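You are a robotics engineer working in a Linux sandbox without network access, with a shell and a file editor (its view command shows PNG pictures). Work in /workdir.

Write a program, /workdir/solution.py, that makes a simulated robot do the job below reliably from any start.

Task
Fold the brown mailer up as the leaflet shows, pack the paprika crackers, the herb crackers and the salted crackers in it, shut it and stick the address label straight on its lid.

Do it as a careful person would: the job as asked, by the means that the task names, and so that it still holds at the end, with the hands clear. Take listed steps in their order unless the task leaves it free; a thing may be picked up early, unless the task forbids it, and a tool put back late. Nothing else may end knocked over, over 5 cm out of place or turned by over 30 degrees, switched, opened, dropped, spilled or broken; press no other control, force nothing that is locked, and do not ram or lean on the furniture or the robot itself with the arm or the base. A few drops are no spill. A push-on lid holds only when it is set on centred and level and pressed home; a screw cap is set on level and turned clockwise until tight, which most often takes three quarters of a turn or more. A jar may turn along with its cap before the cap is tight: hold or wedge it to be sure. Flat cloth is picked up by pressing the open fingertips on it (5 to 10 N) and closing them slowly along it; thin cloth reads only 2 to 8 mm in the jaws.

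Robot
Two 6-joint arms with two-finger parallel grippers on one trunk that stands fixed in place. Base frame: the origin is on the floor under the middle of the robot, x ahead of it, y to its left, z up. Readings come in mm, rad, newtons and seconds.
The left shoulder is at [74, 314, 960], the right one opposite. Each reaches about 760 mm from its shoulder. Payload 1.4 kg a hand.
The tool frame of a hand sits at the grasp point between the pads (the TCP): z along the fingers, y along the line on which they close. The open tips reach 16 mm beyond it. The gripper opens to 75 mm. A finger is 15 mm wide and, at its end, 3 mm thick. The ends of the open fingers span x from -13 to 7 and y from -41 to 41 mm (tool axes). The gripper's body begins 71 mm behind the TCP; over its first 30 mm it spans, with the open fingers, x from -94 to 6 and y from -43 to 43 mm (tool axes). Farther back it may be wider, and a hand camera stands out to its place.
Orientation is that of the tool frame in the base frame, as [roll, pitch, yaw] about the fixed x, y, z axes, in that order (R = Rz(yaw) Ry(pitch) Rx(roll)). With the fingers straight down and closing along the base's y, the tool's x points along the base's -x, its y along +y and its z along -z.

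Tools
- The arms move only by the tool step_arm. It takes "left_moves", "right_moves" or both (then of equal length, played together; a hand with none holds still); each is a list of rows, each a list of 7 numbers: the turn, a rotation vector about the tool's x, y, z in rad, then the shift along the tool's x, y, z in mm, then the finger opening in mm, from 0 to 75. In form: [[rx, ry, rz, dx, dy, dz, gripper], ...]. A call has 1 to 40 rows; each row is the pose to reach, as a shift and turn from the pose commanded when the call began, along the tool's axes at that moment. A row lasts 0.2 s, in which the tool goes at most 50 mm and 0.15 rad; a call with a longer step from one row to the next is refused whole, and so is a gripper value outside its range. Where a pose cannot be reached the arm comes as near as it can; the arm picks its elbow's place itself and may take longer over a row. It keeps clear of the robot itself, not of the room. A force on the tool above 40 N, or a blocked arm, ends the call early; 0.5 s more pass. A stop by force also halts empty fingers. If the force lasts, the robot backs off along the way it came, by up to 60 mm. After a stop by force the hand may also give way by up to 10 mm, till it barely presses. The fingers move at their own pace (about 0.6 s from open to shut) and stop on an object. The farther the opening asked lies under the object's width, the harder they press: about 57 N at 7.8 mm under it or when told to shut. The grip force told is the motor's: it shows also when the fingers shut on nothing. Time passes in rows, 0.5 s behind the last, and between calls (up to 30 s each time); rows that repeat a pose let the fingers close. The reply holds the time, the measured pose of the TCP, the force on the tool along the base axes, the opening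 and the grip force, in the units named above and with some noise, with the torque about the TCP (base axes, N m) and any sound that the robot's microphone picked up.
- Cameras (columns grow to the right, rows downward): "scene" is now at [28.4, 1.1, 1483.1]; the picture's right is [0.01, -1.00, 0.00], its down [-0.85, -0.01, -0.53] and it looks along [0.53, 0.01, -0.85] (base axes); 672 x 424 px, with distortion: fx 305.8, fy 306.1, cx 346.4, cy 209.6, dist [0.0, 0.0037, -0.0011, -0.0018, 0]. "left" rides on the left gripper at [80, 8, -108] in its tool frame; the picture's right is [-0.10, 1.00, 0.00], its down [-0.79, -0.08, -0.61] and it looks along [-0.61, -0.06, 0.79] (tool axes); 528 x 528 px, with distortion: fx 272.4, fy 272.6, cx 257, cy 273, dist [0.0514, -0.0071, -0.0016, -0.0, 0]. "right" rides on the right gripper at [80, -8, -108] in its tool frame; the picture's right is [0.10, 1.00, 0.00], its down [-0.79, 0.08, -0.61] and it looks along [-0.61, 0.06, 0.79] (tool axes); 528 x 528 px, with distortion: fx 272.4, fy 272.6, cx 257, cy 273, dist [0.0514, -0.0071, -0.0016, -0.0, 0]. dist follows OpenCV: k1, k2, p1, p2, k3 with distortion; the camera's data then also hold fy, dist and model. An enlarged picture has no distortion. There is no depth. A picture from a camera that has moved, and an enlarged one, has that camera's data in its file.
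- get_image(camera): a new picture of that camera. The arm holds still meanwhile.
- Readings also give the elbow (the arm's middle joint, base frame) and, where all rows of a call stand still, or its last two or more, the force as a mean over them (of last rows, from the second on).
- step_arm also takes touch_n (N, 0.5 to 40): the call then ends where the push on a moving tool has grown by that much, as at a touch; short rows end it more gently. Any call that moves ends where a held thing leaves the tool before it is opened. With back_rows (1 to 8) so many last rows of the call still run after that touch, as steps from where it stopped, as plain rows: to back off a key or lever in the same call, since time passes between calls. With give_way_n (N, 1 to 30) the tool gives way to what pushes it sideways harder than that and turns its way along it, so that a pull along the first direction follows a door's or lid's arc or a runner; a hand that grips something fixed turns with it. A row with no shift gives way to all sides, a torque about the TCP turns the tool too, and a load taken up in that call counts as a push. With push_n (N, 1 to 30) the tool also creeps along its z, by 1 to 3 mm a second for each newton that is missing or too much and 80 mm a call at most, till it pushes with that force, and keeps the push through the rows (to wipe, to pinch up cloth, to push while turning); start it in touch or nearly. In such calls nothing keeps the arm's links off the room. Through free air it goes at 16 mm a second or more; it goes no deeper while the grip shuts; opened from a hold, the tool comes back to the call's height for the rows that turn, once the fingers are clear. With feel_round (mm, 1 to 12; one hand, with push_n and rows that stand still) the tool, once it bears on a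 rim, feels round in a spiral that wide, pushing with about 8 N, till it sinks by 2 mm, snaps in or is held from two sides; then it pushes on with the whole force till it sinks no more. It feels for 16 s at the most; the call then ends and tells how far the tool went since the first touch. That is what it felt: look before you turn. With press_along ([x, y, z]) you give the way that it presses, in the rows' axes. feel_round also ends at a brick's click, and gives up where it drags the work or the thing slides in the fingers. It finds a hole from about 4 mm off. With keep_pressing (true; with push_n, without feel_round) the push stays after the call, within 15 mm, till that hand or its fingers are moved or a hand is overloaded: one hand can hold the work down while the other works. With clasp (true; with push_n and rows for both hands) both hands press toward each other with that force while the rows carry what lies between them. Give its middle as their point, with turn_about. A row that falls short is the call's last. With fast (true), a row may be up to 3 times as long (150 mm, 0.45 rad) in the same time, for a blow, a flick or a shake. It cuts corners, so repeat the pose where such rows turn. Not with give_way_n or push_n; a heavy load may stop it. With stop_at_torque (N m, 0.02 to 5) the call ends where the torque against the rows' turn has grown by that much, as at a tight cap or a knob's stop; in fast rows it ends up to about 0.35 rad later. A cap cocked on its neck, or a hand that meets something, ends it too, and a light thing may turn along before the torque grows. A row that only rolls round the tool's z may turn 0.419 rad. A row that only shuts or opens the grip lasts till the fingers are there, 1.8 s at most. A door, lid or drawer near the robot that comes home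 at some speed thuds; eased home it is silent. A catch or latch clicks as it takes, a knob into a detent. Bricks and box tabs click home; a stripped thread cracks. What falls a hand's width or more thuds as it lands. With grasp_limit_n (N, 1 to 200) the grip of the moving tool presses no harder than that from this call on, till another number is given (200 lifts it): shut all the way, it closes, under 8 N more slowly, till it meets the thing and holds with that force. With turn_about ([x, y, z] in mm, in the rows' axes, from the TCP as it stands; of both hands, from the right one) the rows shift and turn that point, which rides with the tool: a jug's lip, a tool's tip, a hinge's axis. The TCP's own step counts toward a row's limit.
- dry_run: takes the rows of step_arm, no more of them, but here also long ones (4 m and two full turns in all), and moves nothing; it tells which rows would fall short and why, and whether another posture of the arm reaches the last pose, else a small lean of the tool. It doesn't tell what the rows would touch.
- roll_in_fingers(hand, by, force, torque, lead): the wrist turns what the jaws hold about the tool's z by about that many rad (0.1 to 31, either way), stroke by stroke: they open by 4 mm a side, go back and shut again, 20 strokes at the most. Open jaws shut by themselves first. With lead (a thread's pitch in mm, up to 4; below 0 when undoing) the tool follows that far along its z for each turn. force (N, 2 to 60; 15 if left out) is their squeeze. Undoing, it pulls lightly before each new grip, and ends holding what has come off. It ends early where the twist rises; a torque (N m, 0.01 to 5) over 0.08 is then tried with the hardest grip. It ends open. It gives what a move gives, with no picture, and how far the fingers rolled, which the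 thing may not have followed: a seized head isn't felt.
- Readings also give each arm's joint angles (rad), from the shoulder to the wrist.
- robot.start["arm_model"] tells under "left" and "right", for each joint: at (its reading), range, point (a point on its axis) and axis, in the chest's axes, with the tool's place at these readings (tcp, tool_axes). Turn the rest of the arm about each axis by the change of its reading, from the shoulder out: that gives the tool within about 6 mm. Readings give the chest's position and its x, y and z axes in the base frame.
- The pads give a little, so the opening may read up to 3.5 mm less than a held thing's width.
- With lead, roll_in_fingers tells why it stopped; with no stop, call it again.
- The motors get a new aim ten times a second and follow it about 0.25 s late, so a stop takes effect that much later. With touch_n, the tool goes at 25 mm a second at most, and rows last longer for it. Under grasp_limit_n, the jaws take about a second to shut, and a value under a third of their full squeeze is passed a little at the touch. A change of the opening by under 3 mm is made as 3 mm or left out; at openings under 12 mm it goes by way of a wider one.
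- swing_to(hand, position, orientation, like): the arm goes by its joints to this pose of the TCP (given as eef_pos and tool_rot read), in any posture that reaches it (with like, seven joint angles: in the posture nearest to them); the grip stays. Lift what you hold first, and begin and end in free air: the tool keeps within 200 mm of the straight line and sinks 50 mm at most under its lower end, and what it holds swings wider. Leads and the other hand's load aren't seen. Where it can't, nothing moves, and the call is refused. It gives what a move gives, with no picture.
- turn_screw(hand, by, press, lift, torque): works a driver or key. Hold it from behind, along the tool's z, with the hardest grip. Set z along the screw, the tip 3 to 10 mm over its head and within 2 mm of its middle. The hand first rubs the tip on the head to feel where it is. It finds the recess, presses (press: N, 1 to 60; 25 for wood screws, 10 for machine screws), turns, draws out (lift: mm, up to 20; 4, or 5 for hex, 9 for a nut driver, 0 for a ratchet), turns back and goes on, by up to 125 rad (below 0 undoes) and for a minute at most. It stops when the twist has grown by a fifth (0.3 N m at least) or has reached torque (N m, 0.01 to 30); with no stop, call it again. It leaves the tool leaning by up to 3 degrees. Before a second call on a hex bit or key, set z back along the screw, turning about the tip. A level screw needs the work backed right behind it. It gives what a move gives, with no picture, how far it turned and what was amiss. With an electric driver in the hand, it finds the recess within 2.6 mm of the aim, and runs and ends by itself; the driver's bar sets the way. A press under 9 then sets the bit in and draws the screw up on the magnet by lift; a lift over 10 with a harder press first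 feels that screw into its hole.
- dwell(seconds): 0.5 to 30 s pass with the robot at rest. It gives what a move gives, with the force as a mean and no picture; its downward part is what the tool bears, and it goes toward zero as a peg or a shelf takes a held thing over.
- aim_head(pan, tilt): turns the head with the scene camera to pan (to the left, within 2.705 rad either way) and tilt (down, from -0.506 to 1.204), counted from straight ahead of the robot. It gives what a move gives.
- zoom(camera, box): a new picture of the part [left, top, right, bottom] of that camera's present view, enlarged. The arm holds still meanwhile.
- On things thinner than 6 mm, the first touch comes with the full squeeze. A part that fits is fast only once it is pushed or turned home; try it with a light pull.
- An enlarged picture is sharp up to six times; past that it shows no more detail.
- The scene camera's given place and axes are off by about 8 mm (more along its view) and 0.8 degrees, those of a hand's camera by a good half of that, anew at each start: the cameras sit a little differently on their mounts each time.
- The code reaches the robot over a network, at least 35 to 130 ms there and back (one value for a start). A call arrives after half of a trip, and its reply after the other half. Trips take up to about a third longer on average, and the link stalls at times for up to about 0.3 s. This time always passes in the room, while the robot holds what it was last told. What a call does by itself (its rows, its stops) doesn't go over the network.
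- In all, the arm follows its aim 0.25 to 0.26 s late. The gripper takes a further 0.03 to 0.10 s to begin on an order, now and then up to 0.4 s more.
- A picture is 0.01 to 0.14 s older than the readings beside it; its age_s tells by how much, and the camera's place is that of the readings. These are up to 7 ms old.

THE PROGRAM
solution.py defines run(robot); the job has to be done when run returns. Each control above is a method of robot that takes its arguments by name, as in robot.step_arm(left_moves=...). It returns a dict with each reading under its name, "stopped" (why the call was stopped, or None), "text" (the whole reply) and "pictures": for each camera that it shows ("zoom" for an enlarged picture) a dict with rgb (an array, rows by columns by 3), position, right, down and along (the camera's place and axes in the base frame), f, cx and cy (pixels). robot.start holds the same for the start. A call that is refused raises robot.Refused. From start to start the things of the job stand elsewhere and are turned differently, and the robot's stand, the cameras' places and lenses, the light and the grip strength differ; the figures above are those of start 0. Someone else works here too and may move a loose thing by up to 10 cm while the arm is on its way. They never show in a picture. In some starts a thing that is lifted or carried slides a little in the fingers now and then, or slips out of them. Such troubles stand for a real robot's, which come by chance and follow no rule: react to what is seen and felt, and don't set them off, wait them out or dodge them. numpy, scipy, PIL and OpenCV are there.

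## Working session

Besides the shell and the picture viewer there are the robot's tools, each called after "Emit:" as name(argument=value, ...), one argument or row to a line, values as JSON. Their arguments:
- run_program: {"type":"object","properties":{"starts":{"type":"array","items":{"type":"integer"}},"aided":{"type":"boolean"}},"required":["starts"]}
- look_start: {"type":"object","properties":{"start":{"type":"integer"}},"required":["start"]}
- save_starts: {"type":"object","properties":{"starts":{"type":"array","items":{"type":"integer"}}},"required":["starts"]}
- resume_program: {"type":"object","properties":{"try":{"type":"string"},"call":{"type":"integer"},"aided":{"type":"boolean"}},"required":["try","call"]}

Start 0 reads:
time: 0.0
left_eef_pos: [282.3, 569.1, 959.1]
left_tool_rot: [3.126, -0.002, -3.138]
left_ft_force: [-0.3, 0.5, 0.1]
left_moment: [-0.02, 0.0, -0.02]
left_grip_width: 75.0
left_finger_force: 0.0
left_joint angles: [-0.785, 0.405, 0.0, 1.419, 1.307, 1.585, -0.782]
left_elbow: [148.1, 388.0, 1203.0]
right_eef_pos: [258.3, -87.4, 1005.6]
right_tool_rot: [3.138, 0.002, -3.138]
right_ft_force: [0.0, 0.0, -0.5]
right_moment: [0.0, -0.01, 0.04]
right_grip_width: 75.0
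right_finger_force: 0.1
right_joint angles: [0.719, 0.194, 0.0, 1.51, 1.435, 1.569, 0.717]
right_elbow: [112.9, -252.9, 1219.0]
chest position: [-0.0, -0.1, 960.0]
chest axes: [[1.0, 0.0, 0.0], [0.0, 1.0, 0.0], [0.0, 0.0, 1.0]]
head pan, tilt: [0.014, 1.012]
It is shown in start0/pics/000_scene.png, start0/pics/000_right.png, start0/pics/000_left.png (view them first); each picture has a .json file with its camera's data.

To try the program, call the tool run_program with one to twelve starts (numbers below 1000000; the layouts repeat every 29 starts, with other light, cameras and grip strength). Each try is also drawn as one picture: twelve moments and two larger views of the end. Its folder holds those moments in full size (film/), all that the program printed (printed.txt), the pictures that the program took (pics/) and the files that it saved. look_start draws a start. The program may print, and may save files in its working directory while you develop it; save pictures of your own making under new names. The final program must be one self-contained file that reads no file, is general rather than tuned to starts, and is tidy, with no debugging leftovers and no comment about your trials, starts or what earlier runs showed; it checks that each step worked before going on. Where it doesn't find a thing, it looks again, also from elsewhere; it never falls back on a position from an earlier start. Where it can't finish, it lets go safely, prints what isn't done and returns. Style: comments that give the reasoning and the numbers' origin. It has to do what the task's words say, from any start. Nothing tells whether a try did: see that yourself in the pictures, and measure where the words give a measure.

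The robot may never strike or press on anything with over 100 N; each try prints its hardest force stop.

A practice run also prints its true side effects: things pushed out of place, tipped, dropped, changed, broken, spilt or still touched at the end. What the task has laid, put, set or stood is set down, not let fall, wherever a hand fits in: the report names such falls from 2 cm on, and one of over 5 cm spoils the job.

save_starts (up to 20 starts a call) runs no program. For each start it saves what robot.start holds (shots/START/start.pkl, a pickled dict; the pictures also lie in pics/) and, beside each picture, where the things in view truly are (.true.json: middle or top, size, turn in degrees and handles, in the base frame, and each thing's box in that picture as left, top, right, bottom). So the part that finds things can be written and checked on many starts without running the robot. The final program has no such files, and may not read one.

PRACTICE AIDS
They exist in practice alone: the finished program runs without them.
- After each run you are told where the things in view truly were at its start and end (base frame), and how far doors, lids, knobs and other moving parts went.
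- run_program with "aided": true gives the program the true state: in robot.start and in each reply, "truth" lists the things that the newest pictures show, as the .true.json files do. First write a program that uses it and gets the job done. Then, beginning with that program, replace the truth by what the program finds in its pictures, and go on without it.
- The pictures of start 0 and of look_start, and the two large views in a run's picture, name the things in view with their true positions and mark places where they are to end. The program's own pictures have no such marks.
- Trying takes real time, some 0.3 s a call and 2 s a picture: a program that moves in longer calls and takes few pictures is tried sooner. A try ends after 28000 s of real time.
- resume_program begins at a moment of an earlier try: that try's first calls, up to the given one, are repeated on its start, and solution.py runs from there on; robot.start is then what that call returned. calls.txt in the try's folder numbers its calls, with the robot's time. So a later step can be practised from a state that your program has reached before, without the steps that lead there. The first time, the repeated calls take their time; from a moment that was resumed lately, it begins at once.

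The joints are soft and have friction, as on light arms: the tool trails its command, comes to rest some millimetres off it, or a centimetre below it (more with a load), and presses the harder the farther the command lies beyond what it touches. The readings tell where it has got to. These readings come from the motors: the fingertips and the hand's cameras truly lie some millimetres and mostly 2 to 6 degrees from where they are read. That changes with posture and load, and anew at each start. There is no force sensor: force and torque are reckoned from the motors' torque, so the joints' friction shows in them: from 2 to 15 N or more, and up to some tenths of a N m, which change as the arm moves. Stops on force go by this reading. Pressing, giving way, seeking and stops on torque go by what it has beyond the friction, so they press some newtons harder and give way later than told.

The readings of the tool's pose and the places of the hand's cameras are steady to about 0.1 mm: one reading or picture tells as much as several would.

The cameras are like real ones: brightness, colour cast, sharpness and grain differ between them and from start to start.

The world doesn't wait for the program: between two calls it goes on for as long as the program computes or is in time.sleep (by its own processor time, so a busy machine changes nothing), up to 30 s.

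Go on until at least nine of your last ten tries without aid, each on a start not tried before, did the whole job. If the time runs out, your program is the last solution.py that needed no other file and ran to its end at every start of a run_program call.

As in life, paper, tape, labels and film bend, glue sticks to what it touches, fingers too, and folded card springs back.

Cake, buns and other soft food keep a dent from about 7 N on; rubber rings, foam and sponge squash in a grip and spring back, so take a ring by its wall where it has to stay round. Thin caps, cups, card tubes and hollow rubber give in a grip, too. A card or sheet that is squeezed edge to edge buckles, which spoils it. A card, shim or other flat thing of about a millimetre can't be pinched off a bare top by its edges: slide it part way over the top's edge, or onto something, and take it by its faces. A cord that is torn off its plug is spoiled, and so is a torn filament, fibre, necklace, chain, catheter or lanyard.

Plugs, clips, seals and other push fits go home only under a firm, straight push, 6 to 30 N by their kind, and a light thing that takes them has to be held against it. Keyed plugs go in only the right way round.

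```bash
cd /workdir; ls -laR . | head -50; cat start0/pics/*.json; nproc; free -g; python3 -c "import cv2, scipy, numpy; print(cv2.__version__, scipy.__version__, numpy.__version__)"
```

```text
.:
total 16
drwxr-xr-x  4 agent agent 4096 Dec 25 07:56 .
drwxr-xr-x 22 root  root  4096 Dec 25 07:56 ..
drwxr-xr-x  2 agent agent 4096 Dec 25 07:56 pics
drwxr-xr-x  3 agent agent 4096 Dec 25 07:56 start0

./pics:
total 8
drwxr-xr-x 2 agent agent 4096 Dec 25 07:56 .
drwxr-xr-x 4 agent agent 4096 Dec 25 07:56 ..

./start0:
total 12
drwxr-xr-x 3 agent agent 4096 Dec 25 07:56 .
drwxr-xr-x 4 agent agent 4096 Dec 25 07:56 ..
drwxr-xr-x 2 agent agent 4096 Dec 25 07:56 pics

./start0/pics:
total 1088
drwxr-xr-x 2 agent agent   4096 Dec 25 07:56 .
drwxr-xr-x 3 agent agent   4096 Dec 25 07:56 ..
-rw-r--r-- 1 agent agent    272 Jan  1  1970 000_left.json
-rw-r--r-- 1 agent agent 321231 Jan  1  1970 000_left.png
-rw-r--r-- 1 agent agent    273 Jan  1  1970 000_right.json
-rw-r--r-- 1 agent agent 366325 Jan  1  1970 000_right.png
-rw-r--r-- 1 agent agent    267 Jan  1  1970 000_scene.json
-rw-r--r-- 1 agent agent 398440 Jan  1  1970 000_scene.png
{"position": [203.0, 575.5, 1067.5], "right": [0.094, 0.9954, 0.0169], "down": [0.7889, -0.0849, 0.6087], "along": [0.6073, -0.0439, -0.7932], "f": 272.4, "cx": 257.0, "cy": 273.0, "fy": 272.6, "dist": [0.0514, -0.0071, -0.0016, -0.0, 0], "model": "radial", "age_s": 0.11}{"position": [178.3, -95.9, 1113.1], "right": [-0.1011, 0.9949, 0.0041], "down": [0.7857, 0.0773, 0.6137], "along": [0.6103, 0.0653, -0.7895], "f": 272.4, "cx": 257.0, "cy": 273.0, "fy": 272.6, "dist": [0.0514, -0.0071, -0.0016, -0.0, 0], "model": "radial", "age_s": 0.089}{"position": [28.4, 1.1, 1483.1], "right": [0.0138, -0.9999, 0.0], "down": [-0.8478, -0.0117, -0.5301], "along":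 [0.5301, 0.0073, -0.8479], "f": 305.8, "cx": 346.4, "cy": 209.6, "fy": 306.1, "dist": [0.0, 0.0037, -0.0011, -0.0018, 0], "model": "radial", "age_s": 0.1}2
               total        used        free      shared  buff/cache   available
Mem:               3           0           3           0           0           3
Swap:              0           0           0
4.12.0 1.16.1 2.3.5
```

View /workdir/start0/pics/000_scene.png

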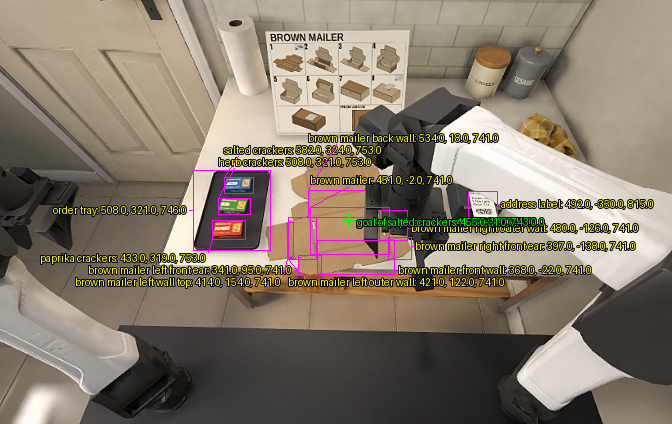

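View /workdir/start0/pics/000_right.png

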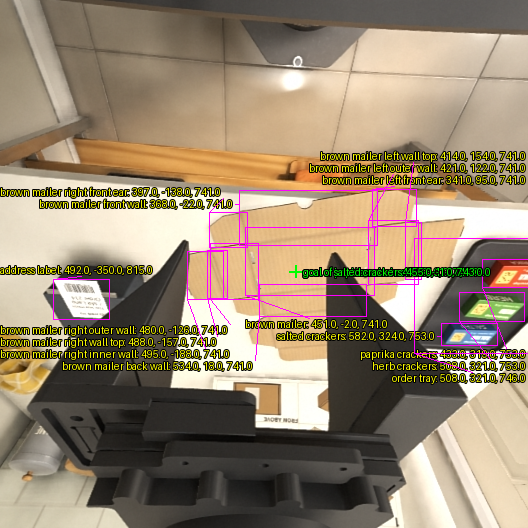

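View /workdir/start0/pics/000_left.png

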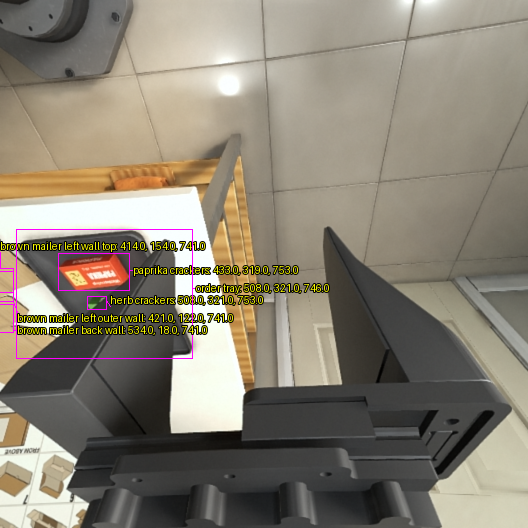

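Emit:
save_starts(
  starts=[0,1,2,3,4,5,6,7,8,9,10,11,12,13,14],
)

```text
shots/0: start.pkl, pics/000_scene.true.json, pics/000_right.true.json, pics/000_left.true.json
shots/1: start.pkl, pics/000_scene.true.json, pics/000_right.true.json, pics/000_left.true.json
shots/2: start.pkl, pics/000_scene.true.json, pics/000_right.true.json, pics/000_left.true.json
shots/3: start.pkl, pics/000_scene.true.json, pics/000_right.true.json, pics/000_left.true.json
shots/4: start.pkl, pics/000_scene.true.json, pics/000_right.true.json, pics/000_left.true.json
shots/5: start.pkl, pics/000_scene.true.json, pics/000_right.true.json, pics/000_left.true.json
shots/6: start.pkl, pics/000_scene.true.json, pics/000_right.true.json, pics/000_left.true.json
shots/7: start.pkl, pics/000_scene.true.json, pics/000_right.true.json, pics/000_left.true.json
shots/8: start.pkl, pics/000_scene.true.json, pics/000_right.true.json, pics/000_left.true.json
shots/9: start.pkl, pics/000_scene.true.json, pics/000_right.true.json, pics/000_left.true.json
shots/10: start.pkl, pics/000_scene.true.json, pics/000_right.true.json, pics/000_left.true.json
shots/11: start.pkl, pics/000_scene.true.json, pics/000_right.true.json, pics/000_left.true.json
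shots/12: start.pkl, pics/000_scene.true.json, pics/000_right.true.json, pics/000_left.true.json
shots/13: start.pkl, pics/000_scene.true.json, pics/000_right.true.json, pics/000_left.true.json
shots/14: start.pkl, pics/000_scene.true.json, pics/000_right.true.json, pics/000_left.true.json
```

```bash
cd /workdir; ls -R shots | head -40; cat shots/0/pics/*scene*.true.json 2>/dev/null || find . -name "*.true.json" | head
```

```text
shots:
0
1
10
11
12
13
14
2
3
4
5
6
7
8
9

shots/0:
pics
start.pkl

shots/0/pics:
000_left.json
000_left.png
000_left.true.json
000_right.json
000_right.png
000_right.true.json
000_scene.json
000_scene.png
000_scene.true.json

shots/1:
pics
start.pkl

shots/1/pics:
000_left.json
000_left.png
000_left.true.json
{"time_s": 0.0, "things": [{"name": "brown mailer", "centre": [451.0, -2.0, 741.0], "size": [196.0, 113.0, 3.0], "yaw": -77.0, "tilt": 0, "foot_top_z": [740.0, 743.0], "box": [310, 207, 389, 254]}, {"name": "paprika crackers", "centre": [433.0, 319.0, 753.0], "size": [74.0, 42.0, 18.0], "yaw": -85.0, "tilt": 0, "foot_top_z": [744.0, 762.0], "box": [212, 220, 245, 239]}, {"name": "brown mailer inside", "top": [455.0, -1.0, 743.0], "size": [152.0, 86.0], "yaw": -77.0}, {"name": "herb crackers", "centre": [508.0, 321.0, 753.0], "size": [74.0, 42.0, 18.0], "yaw": -92.0, "tilt": 0, "foot_top_z": [744.0, 762.0], "box": [218, 198, 250, 214]}, {"name": "salted crackers", "centre": [582.0, 324.0, 753.0], "size": [74.0, 42.0, 18.0], "yaw": -86.0, "tilt": 0, "foot_top_z": [744.0, 762.0], "box": [224, 177, 253, 193]}, {"name": "address label", "centre": [492.0, -350.0, 815.0], "size": [60.0, 80.0, 0.0], "yaw": -90.0, "tilt": 0, "foot_top_z": [814.0, 816.0], "box": [468, 191, 497, 217]}, {"name": "brown mailer front wall", "centre": [368.0, -22.0,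 741.0], "moves": "turns", "axis": [-0.23, 0.97, 0.0], "pivot": [396.0, -15.0, 741.0], "now": 0.0, "shut_open": [90.0, 0.0], "box": [317, 240, 394, 274]}, {"name": "brown mailer right front ear", "centre": [397.0, -138.0, 741.0], "handles": [[405.0, -156.0, 741.0]], "moves": "turns", "axis": [-0.97, -0.23, 0.0], "pivot": [389.0, -114.0, 741.0], "now": -0.0, "shut_open": [90.0, 0.0], "box": [388, 237, 411, 259]}, {"name": "brown mailer left front ear", "centre": [341.0, 95.0, 741.0], "handles": [[340.0, 115.0, 741.0]], "moves": "turns", "axis": [0.97, 0.23, 0.0], "pivot": [345.0, 70.0, 741.0], "now": -0.0, "shut_open": [90.0, 0.0], "box": [298, 255, 321, 275]}, {"name": "brown mailer right outer wall", "centre": [480.0, -126.0, 741.0], "moves": "turns", "axis": [-0.97, -0.23, 0.0], "pivot": [474.0, -97.0, 741.0], "now": -0.0, "shut_open": [90.0, 0.0], "box": [379, 210, 407, 240]}, {"name": "brown mailer right wall top", "centre": [488.0, -157.0, 741.0], "moves": "turns", "axis": [-0.97, -0.23, 0.0], "pivot": [487.0, -154.0, 741.0], "now": 0.0, "shut_open": [90.0, 0.0]}, {"name": "brown mailer right inner wall", "centre": [495.0, -188.0, 741.0], "handles": [[500.0, -208.0, 741.0]], "moves": "turns", "axis": [-0.97, -0.23, 0.0], "pivot": [489.0, -160.0, 741.0], "now": 0.0, "shut_open": [90.0, 0.0]}, {"name": "brown mailer left outer wall", "centre": [421.0, 122.0, 741.0], "moves": "turns", "axis": [0.97, 0.23, 0.0], "pivot": [428.0, 94.0, 741.0], "now": -0.0, "shut_open": [90.0, 0.0], "box": [288, 217, 316, 259]}, {"name": "brown mailer left wall top", "centre": [414.0, 154.0, 741.0], "moves": "turns", "axis": [0.97, 0.23, 0.0], "pivot": [415.0, 150.0, 741.0], "now": 0.0, "shut_open": [90.0, 0.0], "box": [287, 222, 293, 258]}, {"name": "order tray", "centre": [508.0, 321.0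, 746.0], "size": [170.0, 260.0, 13.0], "yaw": -88.0, "tilt": 0, "foot_top_z": [740.0, 753.0], "box": [193, 170, 270, 250]}, {"name": "brown mailer back wall", "centre": [534.0, 18.0, 741.0], "moves": "turns", "axis": [0.23, -0.97, 0.0], "pivot": [506.0, 11.0, 741.0], "now": -0.0, "shut_open": [90.0, 0.0], "box": [308, 190, 365, 217]}]}
```

```bash
cd /workdir; python3 -c "
import pickle, json
s=pickle.load(open('shots/0/start.pkl','rb'))
for k,v in s.items():
    if k=='pictures':
        for c,p in v.items():
            print(c,{a:(b if a!='rgb' else b.shape) for a,b in p.items()})
    else: print(k,':',v)
"
python3 - <<'E'
import json,glob
for i in range(15):
    d={}
    for c in ['scene','left','right']:
        for t in json.load(open(f'/workdir/shots/{i}/pics/000_{c}.true.json'))['things']:
            d[t['name']]=t
    print(i)
    for n in ['brown mailer','brown mailer inside','paprika crackers','herb crackers','salted crackers','address label','order tray']:
        if n in d: print('   ',n,d[n].get('centre',d[n].get('top')),d[n].get('size'),d[n].get('yaw'))
    print('   ',[n for n in d if 'brown' not in n and 'crackers' not in n])
E
```

```text
stopped : None
text : time: 0.0
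left_eef_pos: [282.3, 569.1, 959.1]
left_tool_rot: [3.126, -0.002, -3.138]
left_ft_force: [-0.3, 0.5, 0.1]
left_moment: [-0.02, 0.0, -0.02]
left_grip_width: 75.0
left_finger_force: 0.0
left_joint angles: [-0.785, 0.405, 0.0, 1.419, 1.307, 1.585, -0.782]
left_elbow: [148.1, 388.0, 1203.0]
right_eef_pos: [258.3, -87.4, 1005.6]
right_tool_rot: [3.138, 0.002, -3.138]
right_ft_force: [0.0, 0.0, -0.5]
right_moment: [0.0, -0.01, 0.04]
right_grip_width: 75.0
right_finger_force: 0.1
right_joint angles: [0.719, 0.194, 0.0, 1.51, 1.435, 1.569, 0.717]
right_elbow: [112.9, -252.9, 1219.0]
chest position: [-0.0, -0.1, 960.0]
chest axes: [[1.0, 0.0, 0.0], [0.0, 1.0, 0.0], [0.0, 0.0, 1.0]]
head pan, tilt: [0.014, 1.012]
time : 0.0
left_eef_pos : [282.3, 569.1, 959.1]
left_tool_rot : [3.126, -0.002, -3.138]
left_ft_force : [-0.3, 0.5, 0.1]
left_moment : [-0.02, 0.0, -0.02]
left_grip_width : 75.0
left_finger_force : 0.0
left_joint angles : [-0.785, 0.405, 0.0, 1.419, 1.307, 1.585, -0.782]
left_elbow : [148.1, 388.0, 1203.0]
right_eef_pos : [258.3, -87.4, 1005.6]
right_tool_rot : [3.138, 0.002, -3.138]
right_ft_force : [0.0, 0.0, -0.5]
right_moment : [0.0, -0.01, 0.04]
right_grip_width : 75.0
right_finger_force : 0.1
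right_joint angles : [0.719, 0.194, 0.0, 1.51, 1.435, 1.569, 0.717]
right_elbow : [112.9, -252.9, 1219.0]
chest position : [-0.0, -0.1, 960.0]
chest axes : [[1.0, 0.0, 0.0], [0.0, 1.0, 0.0], [0.0, 0.0, 1.0]]
head pan, tilt : [0.014, 1.012]
scene {'position': array([2.8400e+01, 1.1000e+00, 1.4831e+03]), 'right': array([ 0.0138, -0.9999,  0.    ]), 'down': array([-0.8478, -0.0117, -0.5301]), 'along': array([ 0.5301,  0.0073, -0.8479]), 'f': 305.8, 'cx': 346.4, 'cy': 209.6, 'fy': 306.1, 'dist': array([ 0.    ,  0.0037, -0.0011, -0.0018,  0.    ]), 'model': 'radial', 'age_s': 0.1, 'rgb': (424, 672, 3)}
right {'position': array([ 178.3,  -95.9, 1113.1]), 'right': array([-0.1011,  0.9949,  0.0041]), 'down': array([0.7857, 0.0773, 0.6137]), 'along': array([ 0.6103,  0.0653, -0.7895]), 'f': 272.4, 'cx': 257.0, 'cy': 273.0, 'fy': 272.6, 'dist': array([ 0.0514, -0.0071, -0.0016, -0.    ,  0.    ]), 'model': 'radial', 'age_s': 0.089, 'rgb': (528, 528, 3)}
left {'position': array([ 203. ,  575.5, 1067.5]), 'right': array([0.094 , 0.9954, 0.0169]), 'down': array([ 0.7889, -0.0849,  0.6087]), 'along': array([ 0.6073, -0.0439, -0.7932]), 'f': 272.4, 'cx': 257.0, 'cy': 273.0, 'fy': 272.6, 'dist': array([ 0.0514, -0.0071, -0.0016, -0.    ,  0.    ]), 'model': 'radial', 'age_s': 0.11, 'rgb': (528, 528, 3)}
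arm_model : {'left': {'at': [-0.78487, 0.40561, 0.0, 1.41843, 1.30778, 1.58389, -0.78173], 'range': [[-2.58309, 3.01942], [-1.53589, 2.05949], [0.0, 0.0], [0.03491, 3.05433], [-1.53589, 1.53589], [0.03491, 3.10669], [-2.05949, 2.05949]], 'point': [[60.0, 300.0, -40.9], [74.2, 314.1, 0.0], [74.2, 314.1, 0.0], [147.9, 387.7, 242.6], [326.3, 566.0, 239.2], [354.7, 594.4, 165.6], [326.7, 567.1, 129.9]], 'axis': [[0.0, 0.0, -1.0], [-0.7067, 0.7075, 0.0], [0.0, 0.0, 0.0], [-0.7067, 0.7075, 0.0], [-0.7067, 0.7075, 0.0], [0.7074, 0.7067, 0.0096], [0.0025, -0.0161, 0.9999]], 'slides': [False, False, False, False, False, False, False], 'tcp': [282.4, 569.1, -0.9], 'tool_axes': [[-1.0, -0.0032, 0.0024], [-0.0032, 0.9999, 0.0161], [-0.0025, 0.0161, -0.9999]]}, 'right': {'at': [0.71995, 0.19426, 0.0, 1.50919, 1.43484, 1.56957, 0.71663], 'range': [[-2.58309, 3.01942], [-1.53589, 2.05949], [0.0, 0.0], [0.03491, 3.05433], [-1.53589, 1.53589], [0.03491, 3.10669], [-2.05949, 2.05949]], 'point': [[60.0, -300.0, -40.9], [75.0, -286.8, 0.0], [75.0, -286.8, 0.0], [113.3, -253.2, 259.0], [301.9, -87.9, 286.1], [331.8, -61.7, 212.2], [302.1, -87.6, 176.8]], 'axis': [[0.0, 0.0, 1.0], [-0.6593, 0.7519, 0.0], [0.0, 0.0, 0.0], [-0.6593, 0.7519, 0.0], [-0.6593, 0.7519, 0.0], [-0.7519, -0.6593, -0.0033], [0.0016, 0.0031, -1.0]], 'slides': [False, False, False, False, False, False, False], 'tcp': [258.4, -87.3, 45.7], 'tool_axes': [[-1.0, -0.0033, -0.0016], [-0.0033, 1.0, 0.0031], [0.0016, 0.0031, -1.0]]}}
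0
    brown mailer [451.0, -2.0, 741.0] [196.0, 113.0, 3.0] -77.0
    brown mailer inside [455.0, -1.0, 743.0] [152.0, 86.0] -77.0
    paprika crackers [433.0, 319.0, 753.0] [74.0, 42.0, 18.0] -85.0
    herb crackers [508.0, 321.0, 753.0] [74.0, 42.0, 18.0] -92.0
    salted crackers [582.0, 324.0, 753.0] [74.0, 42.0, 18.0] -86.0
    address label [492.0, -350.0, 815.0] [60.0, 80.0, 0.0] -90.0
    order tray [508.0, 321.0, 746.0] [170.0, 260.0, 13.0] -88.0
    ['address label', 'order tray']
1
    brown mailer [408.0, -48.0, 741.0] [196.0, 113.0, 3.0] -93.0
    brown mailer inside [412.0, -48.0, 743.0] [152.0, 86.0] -93.0
    paprika crackers [403.0, 325.0, 753.0] [74.0, 42.0, 18.0] -85.0
    herb crackers [478.0, 328.0, 753.0] [74.0, 42.0, 18.0] -92.0
    salted crackers [553.0, 331.0, 753.0] [74.0, 42.0, 18.0] -86.0
    address label [424.0, -404.0, 815.0] [60.0, 80.0, 0.0] -94.0
    ['address label']
2
    brown mailer [477.0, 116.0, 741.0] [196.0, 113.0, 3.0] -82.0
    brown mailer inside [481.0, 117.0, 743.0] [152.0, 86.0] -82.0
    paprika crackers [440.0, 447.0, 753.0] [74.0, 42.0, 18.0] -80.0
    herb crackers [515.0, 456.0, 753.0] [74.0, 42.0, 18.0] -87.0
    salted crackers [589.0, 466.0, 753.0] [74.0, 42.0, 18.0] -81.0
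    address label [420.0, -218.0, 815.0] [60.0, 80.0, 0.0] -96.0
    ['address label', 'label feeder']
3
    brown mailer [434.0, -57.0, 741.0] [196.0, 113.0, 3.0] -86.0
    brown mailer inside [438.0, -57.0, 743.0] [152.0, 86.0] -86.0
    paprika crackers [390.0, 270.0, 753.0] [74.0, 42.0, 18.0] -87.0
    herb crackers [465.0, 270.0, 753.0] [74.0, 42.0, 18.0] -94.0
    salted crackers [540.0, 270.0, 753.0] [74.0, 42.0, 18.0] -88.0
    address label [426.0, -414.0, 815.0] [60.0, 80.0, 0.0] -91.0
    order tray [465.0, 270.0, 746.0] [170.0, 260.0, 13.0] -90.0
    ['address label', 'order tray']
4
    brown mailer [426.0, 41.0, 741.0] [196.0, 113.0, 3.0] -101.0
    brown mailer inside [430.0, 40.0, 743.0] [152.0, 86.0] -101.0
    paprika crackers [432.0, 415.0, 753.0] [74.0, 42.0, 18.0] -94.0
    herb crackers [506.0, 406.0, 753.0] [74.0, 42.0, 18.0] -101.0
    salted crackers [581.0, 396.0, 753.0] [74.0, 42.0, 18.0] -95.0
    address label [426.0, -313.0, 815.0] [60.0, 80.0, 0.0] -87.0
    order tray [506.0, 406.0, 746.0] [170.0, 260.0, 13.0] -97.0
    ['address label', 'label feeder', 'order tray']
5
    brown mailer [450.0, -120.0, 741.0] [196.0, 113.0, 3.0] -90.0
    brown mailer inside [454.0, -120.0, 743.0] [152.0, 86.0] -90.0
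    paprika crackers [415.0, 313.0, 753.0] [74.0, 42.0, 18.0] -174.0
    herb crackers [419.0, 238.0, 753.0] [74.0, 42.0, 18.0] 179.0
    salted crackers [422.0, 163.0, 753.0] [74.0, 42.0, 18.0] -175.0
    address label [442.0, -450.0, 815.0] [60.0, 80.0, 0.0] -90.0
    ['address label']
6
    brown mailer [477.0, 101.0, 741.0] [196.0, 113.0, 3.0] -75.0
    brown mailer inside [480.0, 102.0, 743.0] [152.0, 86.0] -75.0
    paprika crackers [440.0, 420.0, 753.0] [74.0, 42.0, 18.0] -87.0
    herb crackers [515.0, 420.0, 753.0] [74.0, 42.0, 18.0] -94.0
    salted crackers [590.0, 420.0, 753.0] [74.0, 42.0, 18.0] -88.0
    address label [455.0, -264.0, 815.0] [60.0, 80.0, 0.0] -96.0
    ['address label', 'label feeder']
7
    brown mailer [409.0, -101.0, 741.0] [196.0, 113.0, 3.0] -68.0
    brown mailer inside [413.0, -100.0, 743.0] [152.0, 86.0] -68.0
    paprika crackers [516.0, 245.0, 753.0] [74.0, 42.0, 18.0] -95.0
    herb crackers [590.0, 234.0, 753.0] [74.0, 42.0, 18.0] -102.0
    salted crackers [665.0, 224.0, 753.0] [74.0, 42.0, 18.0] -96.0
    address label [401.0, -464.0, 815.0] [60.0, 80.0, 0.0] -95.0
    ['address label']
8
    brown mailer [393.0, -52.0, 741.0] [196.0, 113.0, 3.0] -86.0
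    brown mailer inside [397.0, -52.0, 743.0] [152.0, 86.0] -86.0
    paprika crackers [393.0, 271.0, 753.0] [74.0, 42.0, 18.0] -102.0
    herb crackers [465.0, 251.0, 753.0] [74.0, 42.0, 18.0] -109.0
    salted crackers [538.0, 231.0, 753.0] [74.0, 42.0, 18.0] -103.0
    address label [392.0, -450.0, 815.0] [60.0, 80.0, 0.0] -90.0
    ['address label']
9
    brown mailer [451.0, 20.0, 741.0] [196.0, 113.0, 3.0] -98.0
    brown mailer inside [455.0, 19.0, 743.0] [152.0, 86.0] -98.0
    paprika crackers [422.0, 346.0, 753.0] [74.0, 42.0, 18.0] -94.0
    herb crackers [497.0, 337.0, 753.0] [74.0, 42.0, 18.0] -101.0
    salted crackers [571.0, 328.0, 753.0] [74.0, 42.0, 18.0] -95.0
    address label [443.0, -384.0, 815.0] [60.0, 80.0, 0.0] -73.0
    order tray [497.0, 337.0, 746.0] [170.0, 260.0, 13.0] -97.0
    ['address label', 'label feeder', 'order tray']
10
    brown mailer [350.0, -6.0, 741.0] [196.0, 113.0, 3.0] -86.0
    brown mailer inside [354.0, -6.0, 743.0] [152.0, 86.0] -86.0
    paprika crackers [340.0, 320.0, 753.0] [74.0, 42.0, 18.0] -87.0
    herb crackers [415.0, 320.0, 753.0] [74.0, 42.0, 18.0] -94.0
    salted crackers [490.0, 320.0, 753.0] [74.0, 42.0, 18.0] -88.0
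    address label [378.0, -371.0, 815.0] [60.0, 80.0, 0.0] -82.0
    ['address label']
11
    brown mailer [387.0, -7.0, 741.0] [196.0, 113.0, 3.0] -77.0
    brown mailer inside [391.0, -6.0, 743.0] [152.0, 86.0] -77.0
    paprika crackers [462.0, 305.0, 753.0] [74.0, 42.0, 18.0] -102.0
    herb crackers [535.0, 285.0, 753.0] [74.0, 42.0, 18.0] -109.0
    salted crackers [607.0, 266.0, 753.0] [74.0, 42.0, 18.0] -103.0
    address label [411.0, -412.0, 815.0] [60.0, 80.0, 0.0] -89.0
    ['address label']
12
    brown mailer [426.0, 37.0, 741.0] [196.0, 113.0, 3.0] -83.0
    brown mailer inside [430.0, 37.0, 743.0] [152.0, 86.0] -83.0
    paprika crackers [512.0, 366.0, 753.0] [74.0, 42.0, 18.0] -86.0
    herb crackers [587.0, 367.0, 753.0] [74.0, 42.0, 18.0] -93.0
    salted crackers [662.0, 368.0, 753.0] [74.0, 42.0, 18.0] -87.0
    address label [386.0, -326.0, 815.0] [60.0, 80.0, 0.0] -77.0
    ['address label', 'label feeder']
13
    brown mailer [455.0, -81.0, 741.0] [196.0, 113.0, 3.0] -96.0
    brown mailer inside [459.0, -82.0, 743.0] [152.0, 86.0] -96.0
    paprika crackers [448.0, 245.0, 753.0] [74.0, 42.0, 18.0] -90.0
    herb crackers [523.0, 241.0, 753.0] [74.0, 42.0, 18.0] -97.0
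    salted crackers [598.0, 237.0, 753.0] [74.0, 42.0, 18.0] -91.0
    address label [481.0, -458.0, 815.0] [60.0, 80.0, 0.0] -88.0
    ['address label']
14
    brown mailer [468.0, 118.0, 741.0] [196.0, 113.0, 3.0] -85.0
    brown mailer inside [472.0, 118.0, 743.0] [152.0, 86.0] -85.0
    paprika crackers [636.0, 407.0, 753.0] [74.0, 42.0, 18.0] 75.0
    herb crackers [565.0, 431.0, 753.0] [74.0, 42.0, 18.0] 68.0
    salted crackers [494.0, 455.0, 753.0] [74.0, 42.0, 18.0] 74.0
    address label [422.0, -237.0, 815.0] [60.0, 80.0, 0.0] -91.0
    ['address label', 'label feeder']
```

```bash
cd /workdir; python3 - <<'E'
from PIL import Image
ims=[Image.open(f'shots/{i}/pics/000_scene.png') for i in range(15)]
W,H=672,424
for k in range(2):
    m=Image.new('RGB',(W*3,H*3))
    for j,im in enumerate(ims[k*9:k*9+9]):
        m.paste(im,((j%3)*W,(j//3)*H))
    m.save(f'pics/m{k}.png')
E
```

```text
(no output)
```

View /workdir/pics/m0.png

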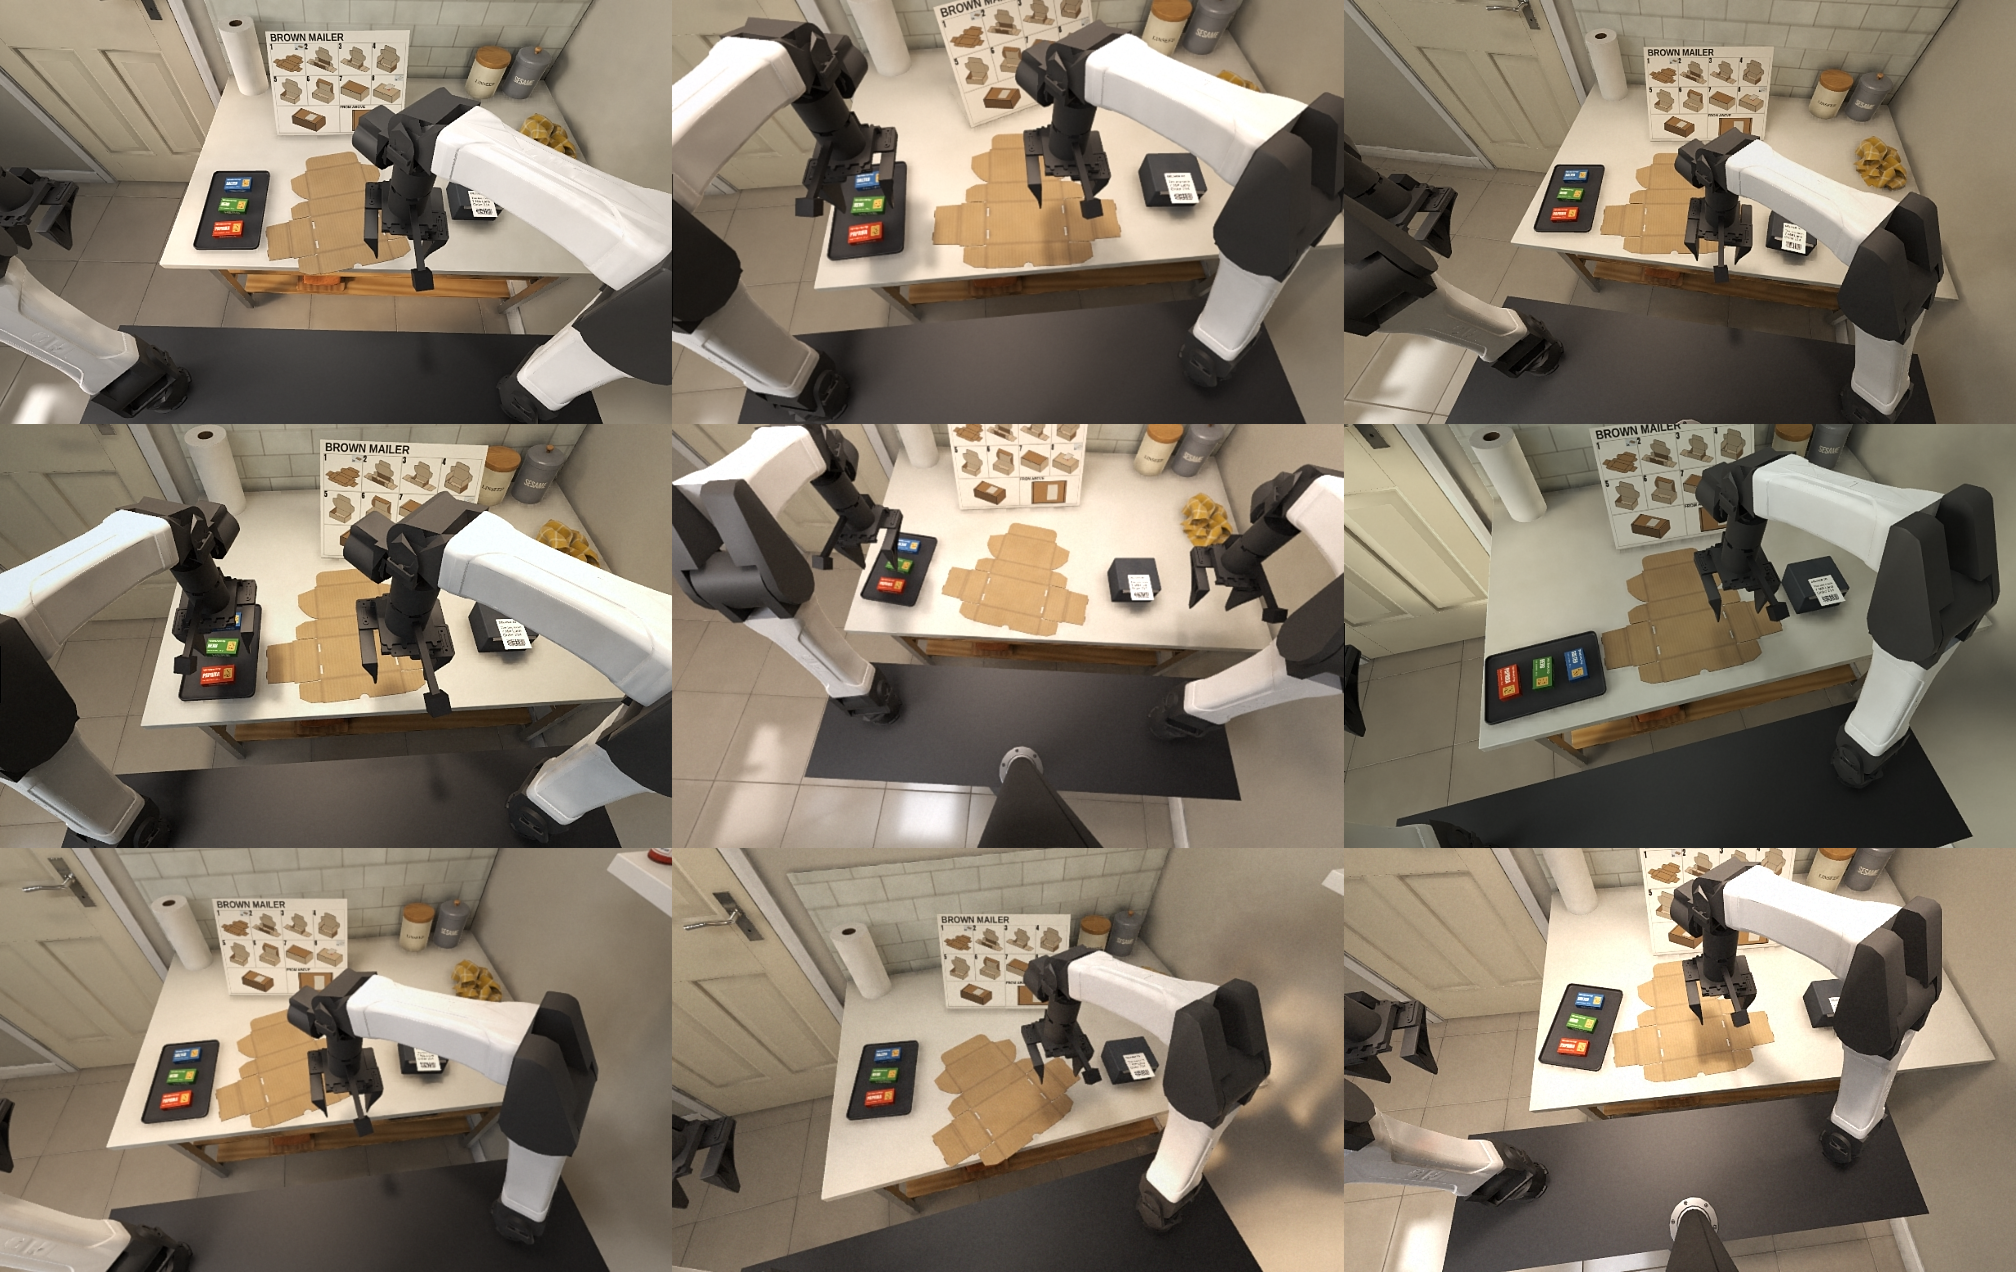

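```bash
cd /workdir; cat > solution.py <<'E'
import numpy as np, json
from PIL import Image
def run(robot):
    print(robot.start.keys())
    r=robot.swing_to(hand="right", position=[200,-520,1050], orientation=[3.14,0,3.14])
    print(r['text'])
    r=robot.get_image(camera="scene")
    print(json.dumps(r.get('truth')))
    for b in ([260,25,420,140],[265,40,340,85],[335,40,410,85],[265,70,340,115],[335,70,410,115],[270,100,345,140],[335,100,410,140],[255,145,445,285],[435,165,515,235],[185,160,285,260]):
        r=robot.zoom(camera="scene",box=b)
        p=r['pictures']['zoom']
        print({k:(v if k!='rgb' else v.shape) for k,v in p.items()})
    print(r['text'])
E
```

```text
(no output)
```

Emit:
run_program(
  starts=[0],
  aided=true,
)

```text
start 0: the program crashed; ended at 0 s after 1 calls; force stops 0; side effects: none; picture: runs/002_start0/film.png
truly, at the start (base frame, mm): brown mailer middle [451.0, -2.0, 741.0], turned -77.0 degrees; paprika crackers middle [433.0, 319.0, 753.0], turned -85.0 degrees; brown mailer inside top [455.0, -1.0, 743.0], turned -77.0 degrees; herb crackers middle [508.0, 321.0, 753.0], turned -92.0 degrees; salted crackers middle [582.0, 324.0, 753.0], turned -86.0 degrees; address label middle [492.0, -350.0, 815.0], turned -90.0 degrees; brown mailer front wall middle [368.0, -22.0, 741.0], turned to 0.0 degrees (shut 90.0, open 0.0); brown mailer right front ear middle [397.0, -138.0, 741.0], turned to -0.0 degrees (shut 90.0, open 0.0); brown mailer left front ear middle [341.0, 95.0, 741.0], turned to -0.0 degrees (shut 90.0, open 0.0); brown mailer right outer wall middle [480.0, -126.0, 741.0], turned to -0.0 degrees (shut 90.0, open 0.0); brown mailer right wall top middle [488.0, -157.0, 741.0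], turned to 0.0 degrees (shut 90.0, open 0.0); brown mailer right inner wall middle [495.0, -188.0, 741.0], turned to 0.0 degrees (shut 90.0, open 0.0); brown mailer left outer wall middle [421.0, 122.0, 741.0], turned to -0.0 degrees (shut 90.0, open 0.0); brown mailer left wall top middle [414.0, 154.0, 741.0], turned to 0.0 degrees (shut 90.0, open 0.0); order tray middle [508.0, 321.0, 746.0], turned -88.0 degrees; brown mailer back wall middle [534.0, 18.0, 741.0], turned to -0.0 degrees (shut 90.0, open 0.0)
truly, at the end (base frame, mm): brown mailer middle [451.0, -2.0, 741.0], turned -77.0 degrees; paprika crackers middle [433.0, 319.0, 753.0], turned -85.0 degrees; brown mailer inside top [455.0, -1.0, 743.0], turned -77.0 degrees; herb crackers middle [508.0, 321.0, 753.0], turned -92.0 degrees; salted crackers middle [582.0, 324.0, 753.0], turned -86.0 degrees; address label middle [492.0, -350.0, 815.0], turned -90.0 degrees; brown mailer front wall middle [368.0, -22.0, 741.0], turned to 0.0 degrees (shut 90.0, open 0.0); brown mailer right front ear middle [397.0, -138.0, 741.0], turned to -0.0 degrees (shut 90.0, open 0.0); brown mailer left front ear middle [341.0, 95.0, 741.0], turned to -0.0 degrees (shut 90.0, open 0.0); brown mailer right outer wall middle [480.0, -126.0, 741.0], turned to -0.0 degrees (shut 90.0, open 0.0); brown mailer right wall top middle [488.0, -157.0, 741.0], turned to 0.0 degrees (shut 90.0, open 0.0); brown mailer right inner wall middle [495.0, -188.0, 741.0], turned to 0.0 degrees (shut 90.0, open 0.0); brown mailer left outer wall middle [421.0, 122.0, 741.0], turned to -0.0 degrees (shut 90.0, open 0.0); brown mailer left wall top middle [414.0, 154.0, 741.0], turned to 0.0 degrees (shut 90.0, open 0.0); order tray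 middle [508.0, 321.0, 746.0], turned -88.0 degrees; brown mailer back wall middle [534.0, 18.0, 741.0], turned to -0.0 degrees (shut 90.0, open 0.0)
truly, parts that move: brown mailer front wall turns from 90 (shut) to 0 (open) degrees: 0 at the start, 0 to 0 on the way, 0 at the end; brown mailer right front ear turns from 90 (shut) to 0 (open) degrees: -0 at the start, -0 to -0 on the way, -0 at the end; brown mailer left front ear turns from 90 (shut) to 0 (open) degrees: -0 at the start, -0 to -0 on the way, -0 at the end; brown mailer right outer wall turns from 90 (shut) to 0 (open) degrees: -0 at the start, -0 to -0 on the way, -0 at the end; brown mailer right wall top turns from 90 (shut) to 0 (open) degrees: 0 at the start, 0 to 0 on the way, 0 at the end; brown mailer right inner wall turns from 90 (shut) to 0 (open) degrees: 0 at the start, 0 to 0 on the way, 0 at the end; brown mailer left outer wall turns from 90 (shut) to 0 (open) degrees: -0 at the start, -0 to -0 on the way, -0 at the end; brown mailer left wall top turns from 90 (shut) to 0 (open) degrees: 0 at the start, 0 to 0 on the way, 0 at the end
dict_keys(['stopped', 'text', 'time', 'left_eef_pos', 'left_tool_rot', 'left_ft_force', 'left_moment', 'left_grip_width', 'left_finger_force', 'left_joint angles', 'left_elbow', 'right_eef_pos', 'right_tool_rot', 'right_ft_force', 'right_moment', 'right_grip_width', 'right_finger_force', 'right_joint angles', 'right_elbow', 'chest position', 'chest axes', 'head pan, tilt', 'truth', 'pictures', 'arm_model'])
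Traceback (most recent call last):
  File "solution.py", line 5, in run
    r=robot.swing_to(hand="right", position=[200,-520,1050], orientation=[3.14,0,3.14])
Refused: it found no way there; nothing moved
```

```bash
cd /workdir; cat > kin.py <<'E'
import numpy as np, pickle
from scipy.spatial.transform import Rotation as Rot
class Arm:
    def __init__(s, m, chest=(0,0,960)):
        s.idx=[0,1,3,4,5,6]
        s.at=np.array(m['at'])[s.idx]; s.rng=np.array(m['range'])[s.idx]
        s.pt=np.array(m['point'])[s.idx]+chest; s.ax=np.array(m['axis'])[s.idx]
        s.ax/=np.linalg.norm(s.ax,axis=1)[:,None]
        s.tcp=np.array(m['tcp'])+chest; s.R0=np.array(m['tool_axes'])
    def fk(s,q,full=False):
        R=np.eye(3); t=np.zeros(3); pts=[];axs=[]
        for i in range(6):
            p=R@s.pt[i]+t; a=R@s.ax[i]
            pts.append(p);axs.append(a)
            Ri=Rot.from_rotvec(a*(q[i]-s.at[i])).as_matrix()
            R=Ri@R; t=Ri@(t-p)+p
        P=R@s.tcp+t; RR=R@s.R0
        if full: return P,RR,np.array(pts),np.array(axs)
        return P,RR
    def ik(s,P,R,q0=None,it=60):
        q=(s.at if q0 is None else np.array(q0)).copy()
        for k in range(it):
            p,r,pts,axs=s.fk(q,True)
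            e=np.r_[(P-p)/200,Rot.from_matrix(R@r.T).as_rotvec()]
            if np.linalg.norm(e)<1e-4: break
            J=np.vstack([np.cross(axs,p-pts).T/200,axs.T])
            dq=np.linalg.solve(J.T@J+1e-3*np.eye(6),J.T@e)
            dq*=min(1,0.4/np.abs(dq).max())
            q=np.clip(q+dq,s.rng[:,0],s.rng[:,1])
        return q,np.linalg.norm(e)
if __name__=='__main__':
    s=pickle.load(open('shots/0/start.pkl','rb'))
    np.set_printoptions(precision=3,suppress=True,linewidth=150)
    for h in ['left','right']:
        a=Arm(s['arm_model'][h])
        print(Rot.from_euler('xyz',s[h+'_tool_rot']).as_matrix()); print(a.R0)
        P,R,pts,axs=a.fk(np.array([0,0,np.pi/2,0,np.pi/2,0]),True)
        print(P);print(R);print(pts);print(axs)
    a=Arm(s['arm_model']['right'])
    D=np.diag([-1.,1,-1])
    for P in ([200,-520,1050],[250,-520,1000],[300,-520,1000],[450,0,760],[600,0,760],[650,0,900]):
        print(P,a.ik(np.array(P,float),D))
E
python3 kin.py
```

```text
[[-1.    -0.004 -0.002]
 [-0.004  1.     0.016]
 [ 0.002  0.016 -1.   ]]
[[-1.    -0.003  0.002]
 [-0.003  1.     0.016]
 [-0.003  0.016 -1.   ]]
[ 565.251  300.055 1239.914]
[[ 0.005 -0.     1.   ]
 [-0.     1.     0.   ]
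 [-1.    -0.     0.005]]
[[  60.     300.     919.1  ]
 [  80.011  299.94   960.   ]
 [  79.992  299.928 1224.014]
 [ 325.024  299.991 1283.916]
 [ 399.013  300.011 1323.359]
 [ 434.332  300.02  1283.909]]
[[ 0.  0. -1.]
 [ 0.  1.  0.]
 [ 0.  1. -0.]
 [ 0.  1. -0.]
 [ 0.  0.  1.]
 [-1. -0.  0.]]
[[-1.    -0.004  0.002]
 [-0.004  1.     0.004]
 [-0.002  0.004 -1.   ]]
[[-1.    -0.003 -0.002]
 [-0.003  1.     0.003]
 [ 0.002  0.003 -1.   ]]
[ 565.302 -299.952 1240.066]
[[-0.003  0.     1.   ]
 [-0.     1.    -0.   ]
 [-1.    -0.    -0.003]]
[[  60.    -300.     919.1  ]
 [  79.981 -299.966  960.   ]
 [  79.975 -299.953 1223.964]
 [ 324.974 -300.027 1283.996]
 [ 399.005 -300.046 1323.507]
 [ 434.274 -299.985 1283.983]]
[[ 0.  0.  1.]
 [ 0.  1.  0.]
 [ 0.  1.  0.]
 [ 0.  1.  0.]
 [-0.  0. -1.]
 [ 1. -0. -0.]]
[200, -520, 1050] (array([-0.876,  0.089,  1.449,  1.536,  1.568, -0.876]), np.float64(0.1030727602095621))
[250, -520, 1000] (array([-0.756,  0.188,  1.54 ,  1.412,  1.569, -0.756]), np.float64(1.1749000209108997e-06))
[300, -520, 1000] (array([-0.66 ,  0.341,  1.344,  1.454,  1.569, -0.66 ]), np.float64(7.324644164704001e-07))
[450, 0, 760] (array([0.605, 1.322, 0.587, 1.23 , 1.573, 0.605]), np.float64(9.752772949888344e-05))
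[600, 0, 760] (array([0.474, 1.534, 0.173, 1.35 , 1.572, 0.481]), np.float64(0.5373494308440666))
[650, 0, 900] (array([0.442, 1.399, 0.035, 1.536, 1.57 , 0.448]), np.float64(0.7826034885012818))
```

```bash
cd /workdir; sed -i 's/\[200,-520,1050\]/[230,-560,980]/' solution.py; sed -i 's/^    print(robot.start.keys())$//' solution.py; sed -i "s/print(json.dumps(r.get('truth')))/json.dump(r.get('truth'),open('truth.json','w'))/" solution.py
```

```text
(no output)
```

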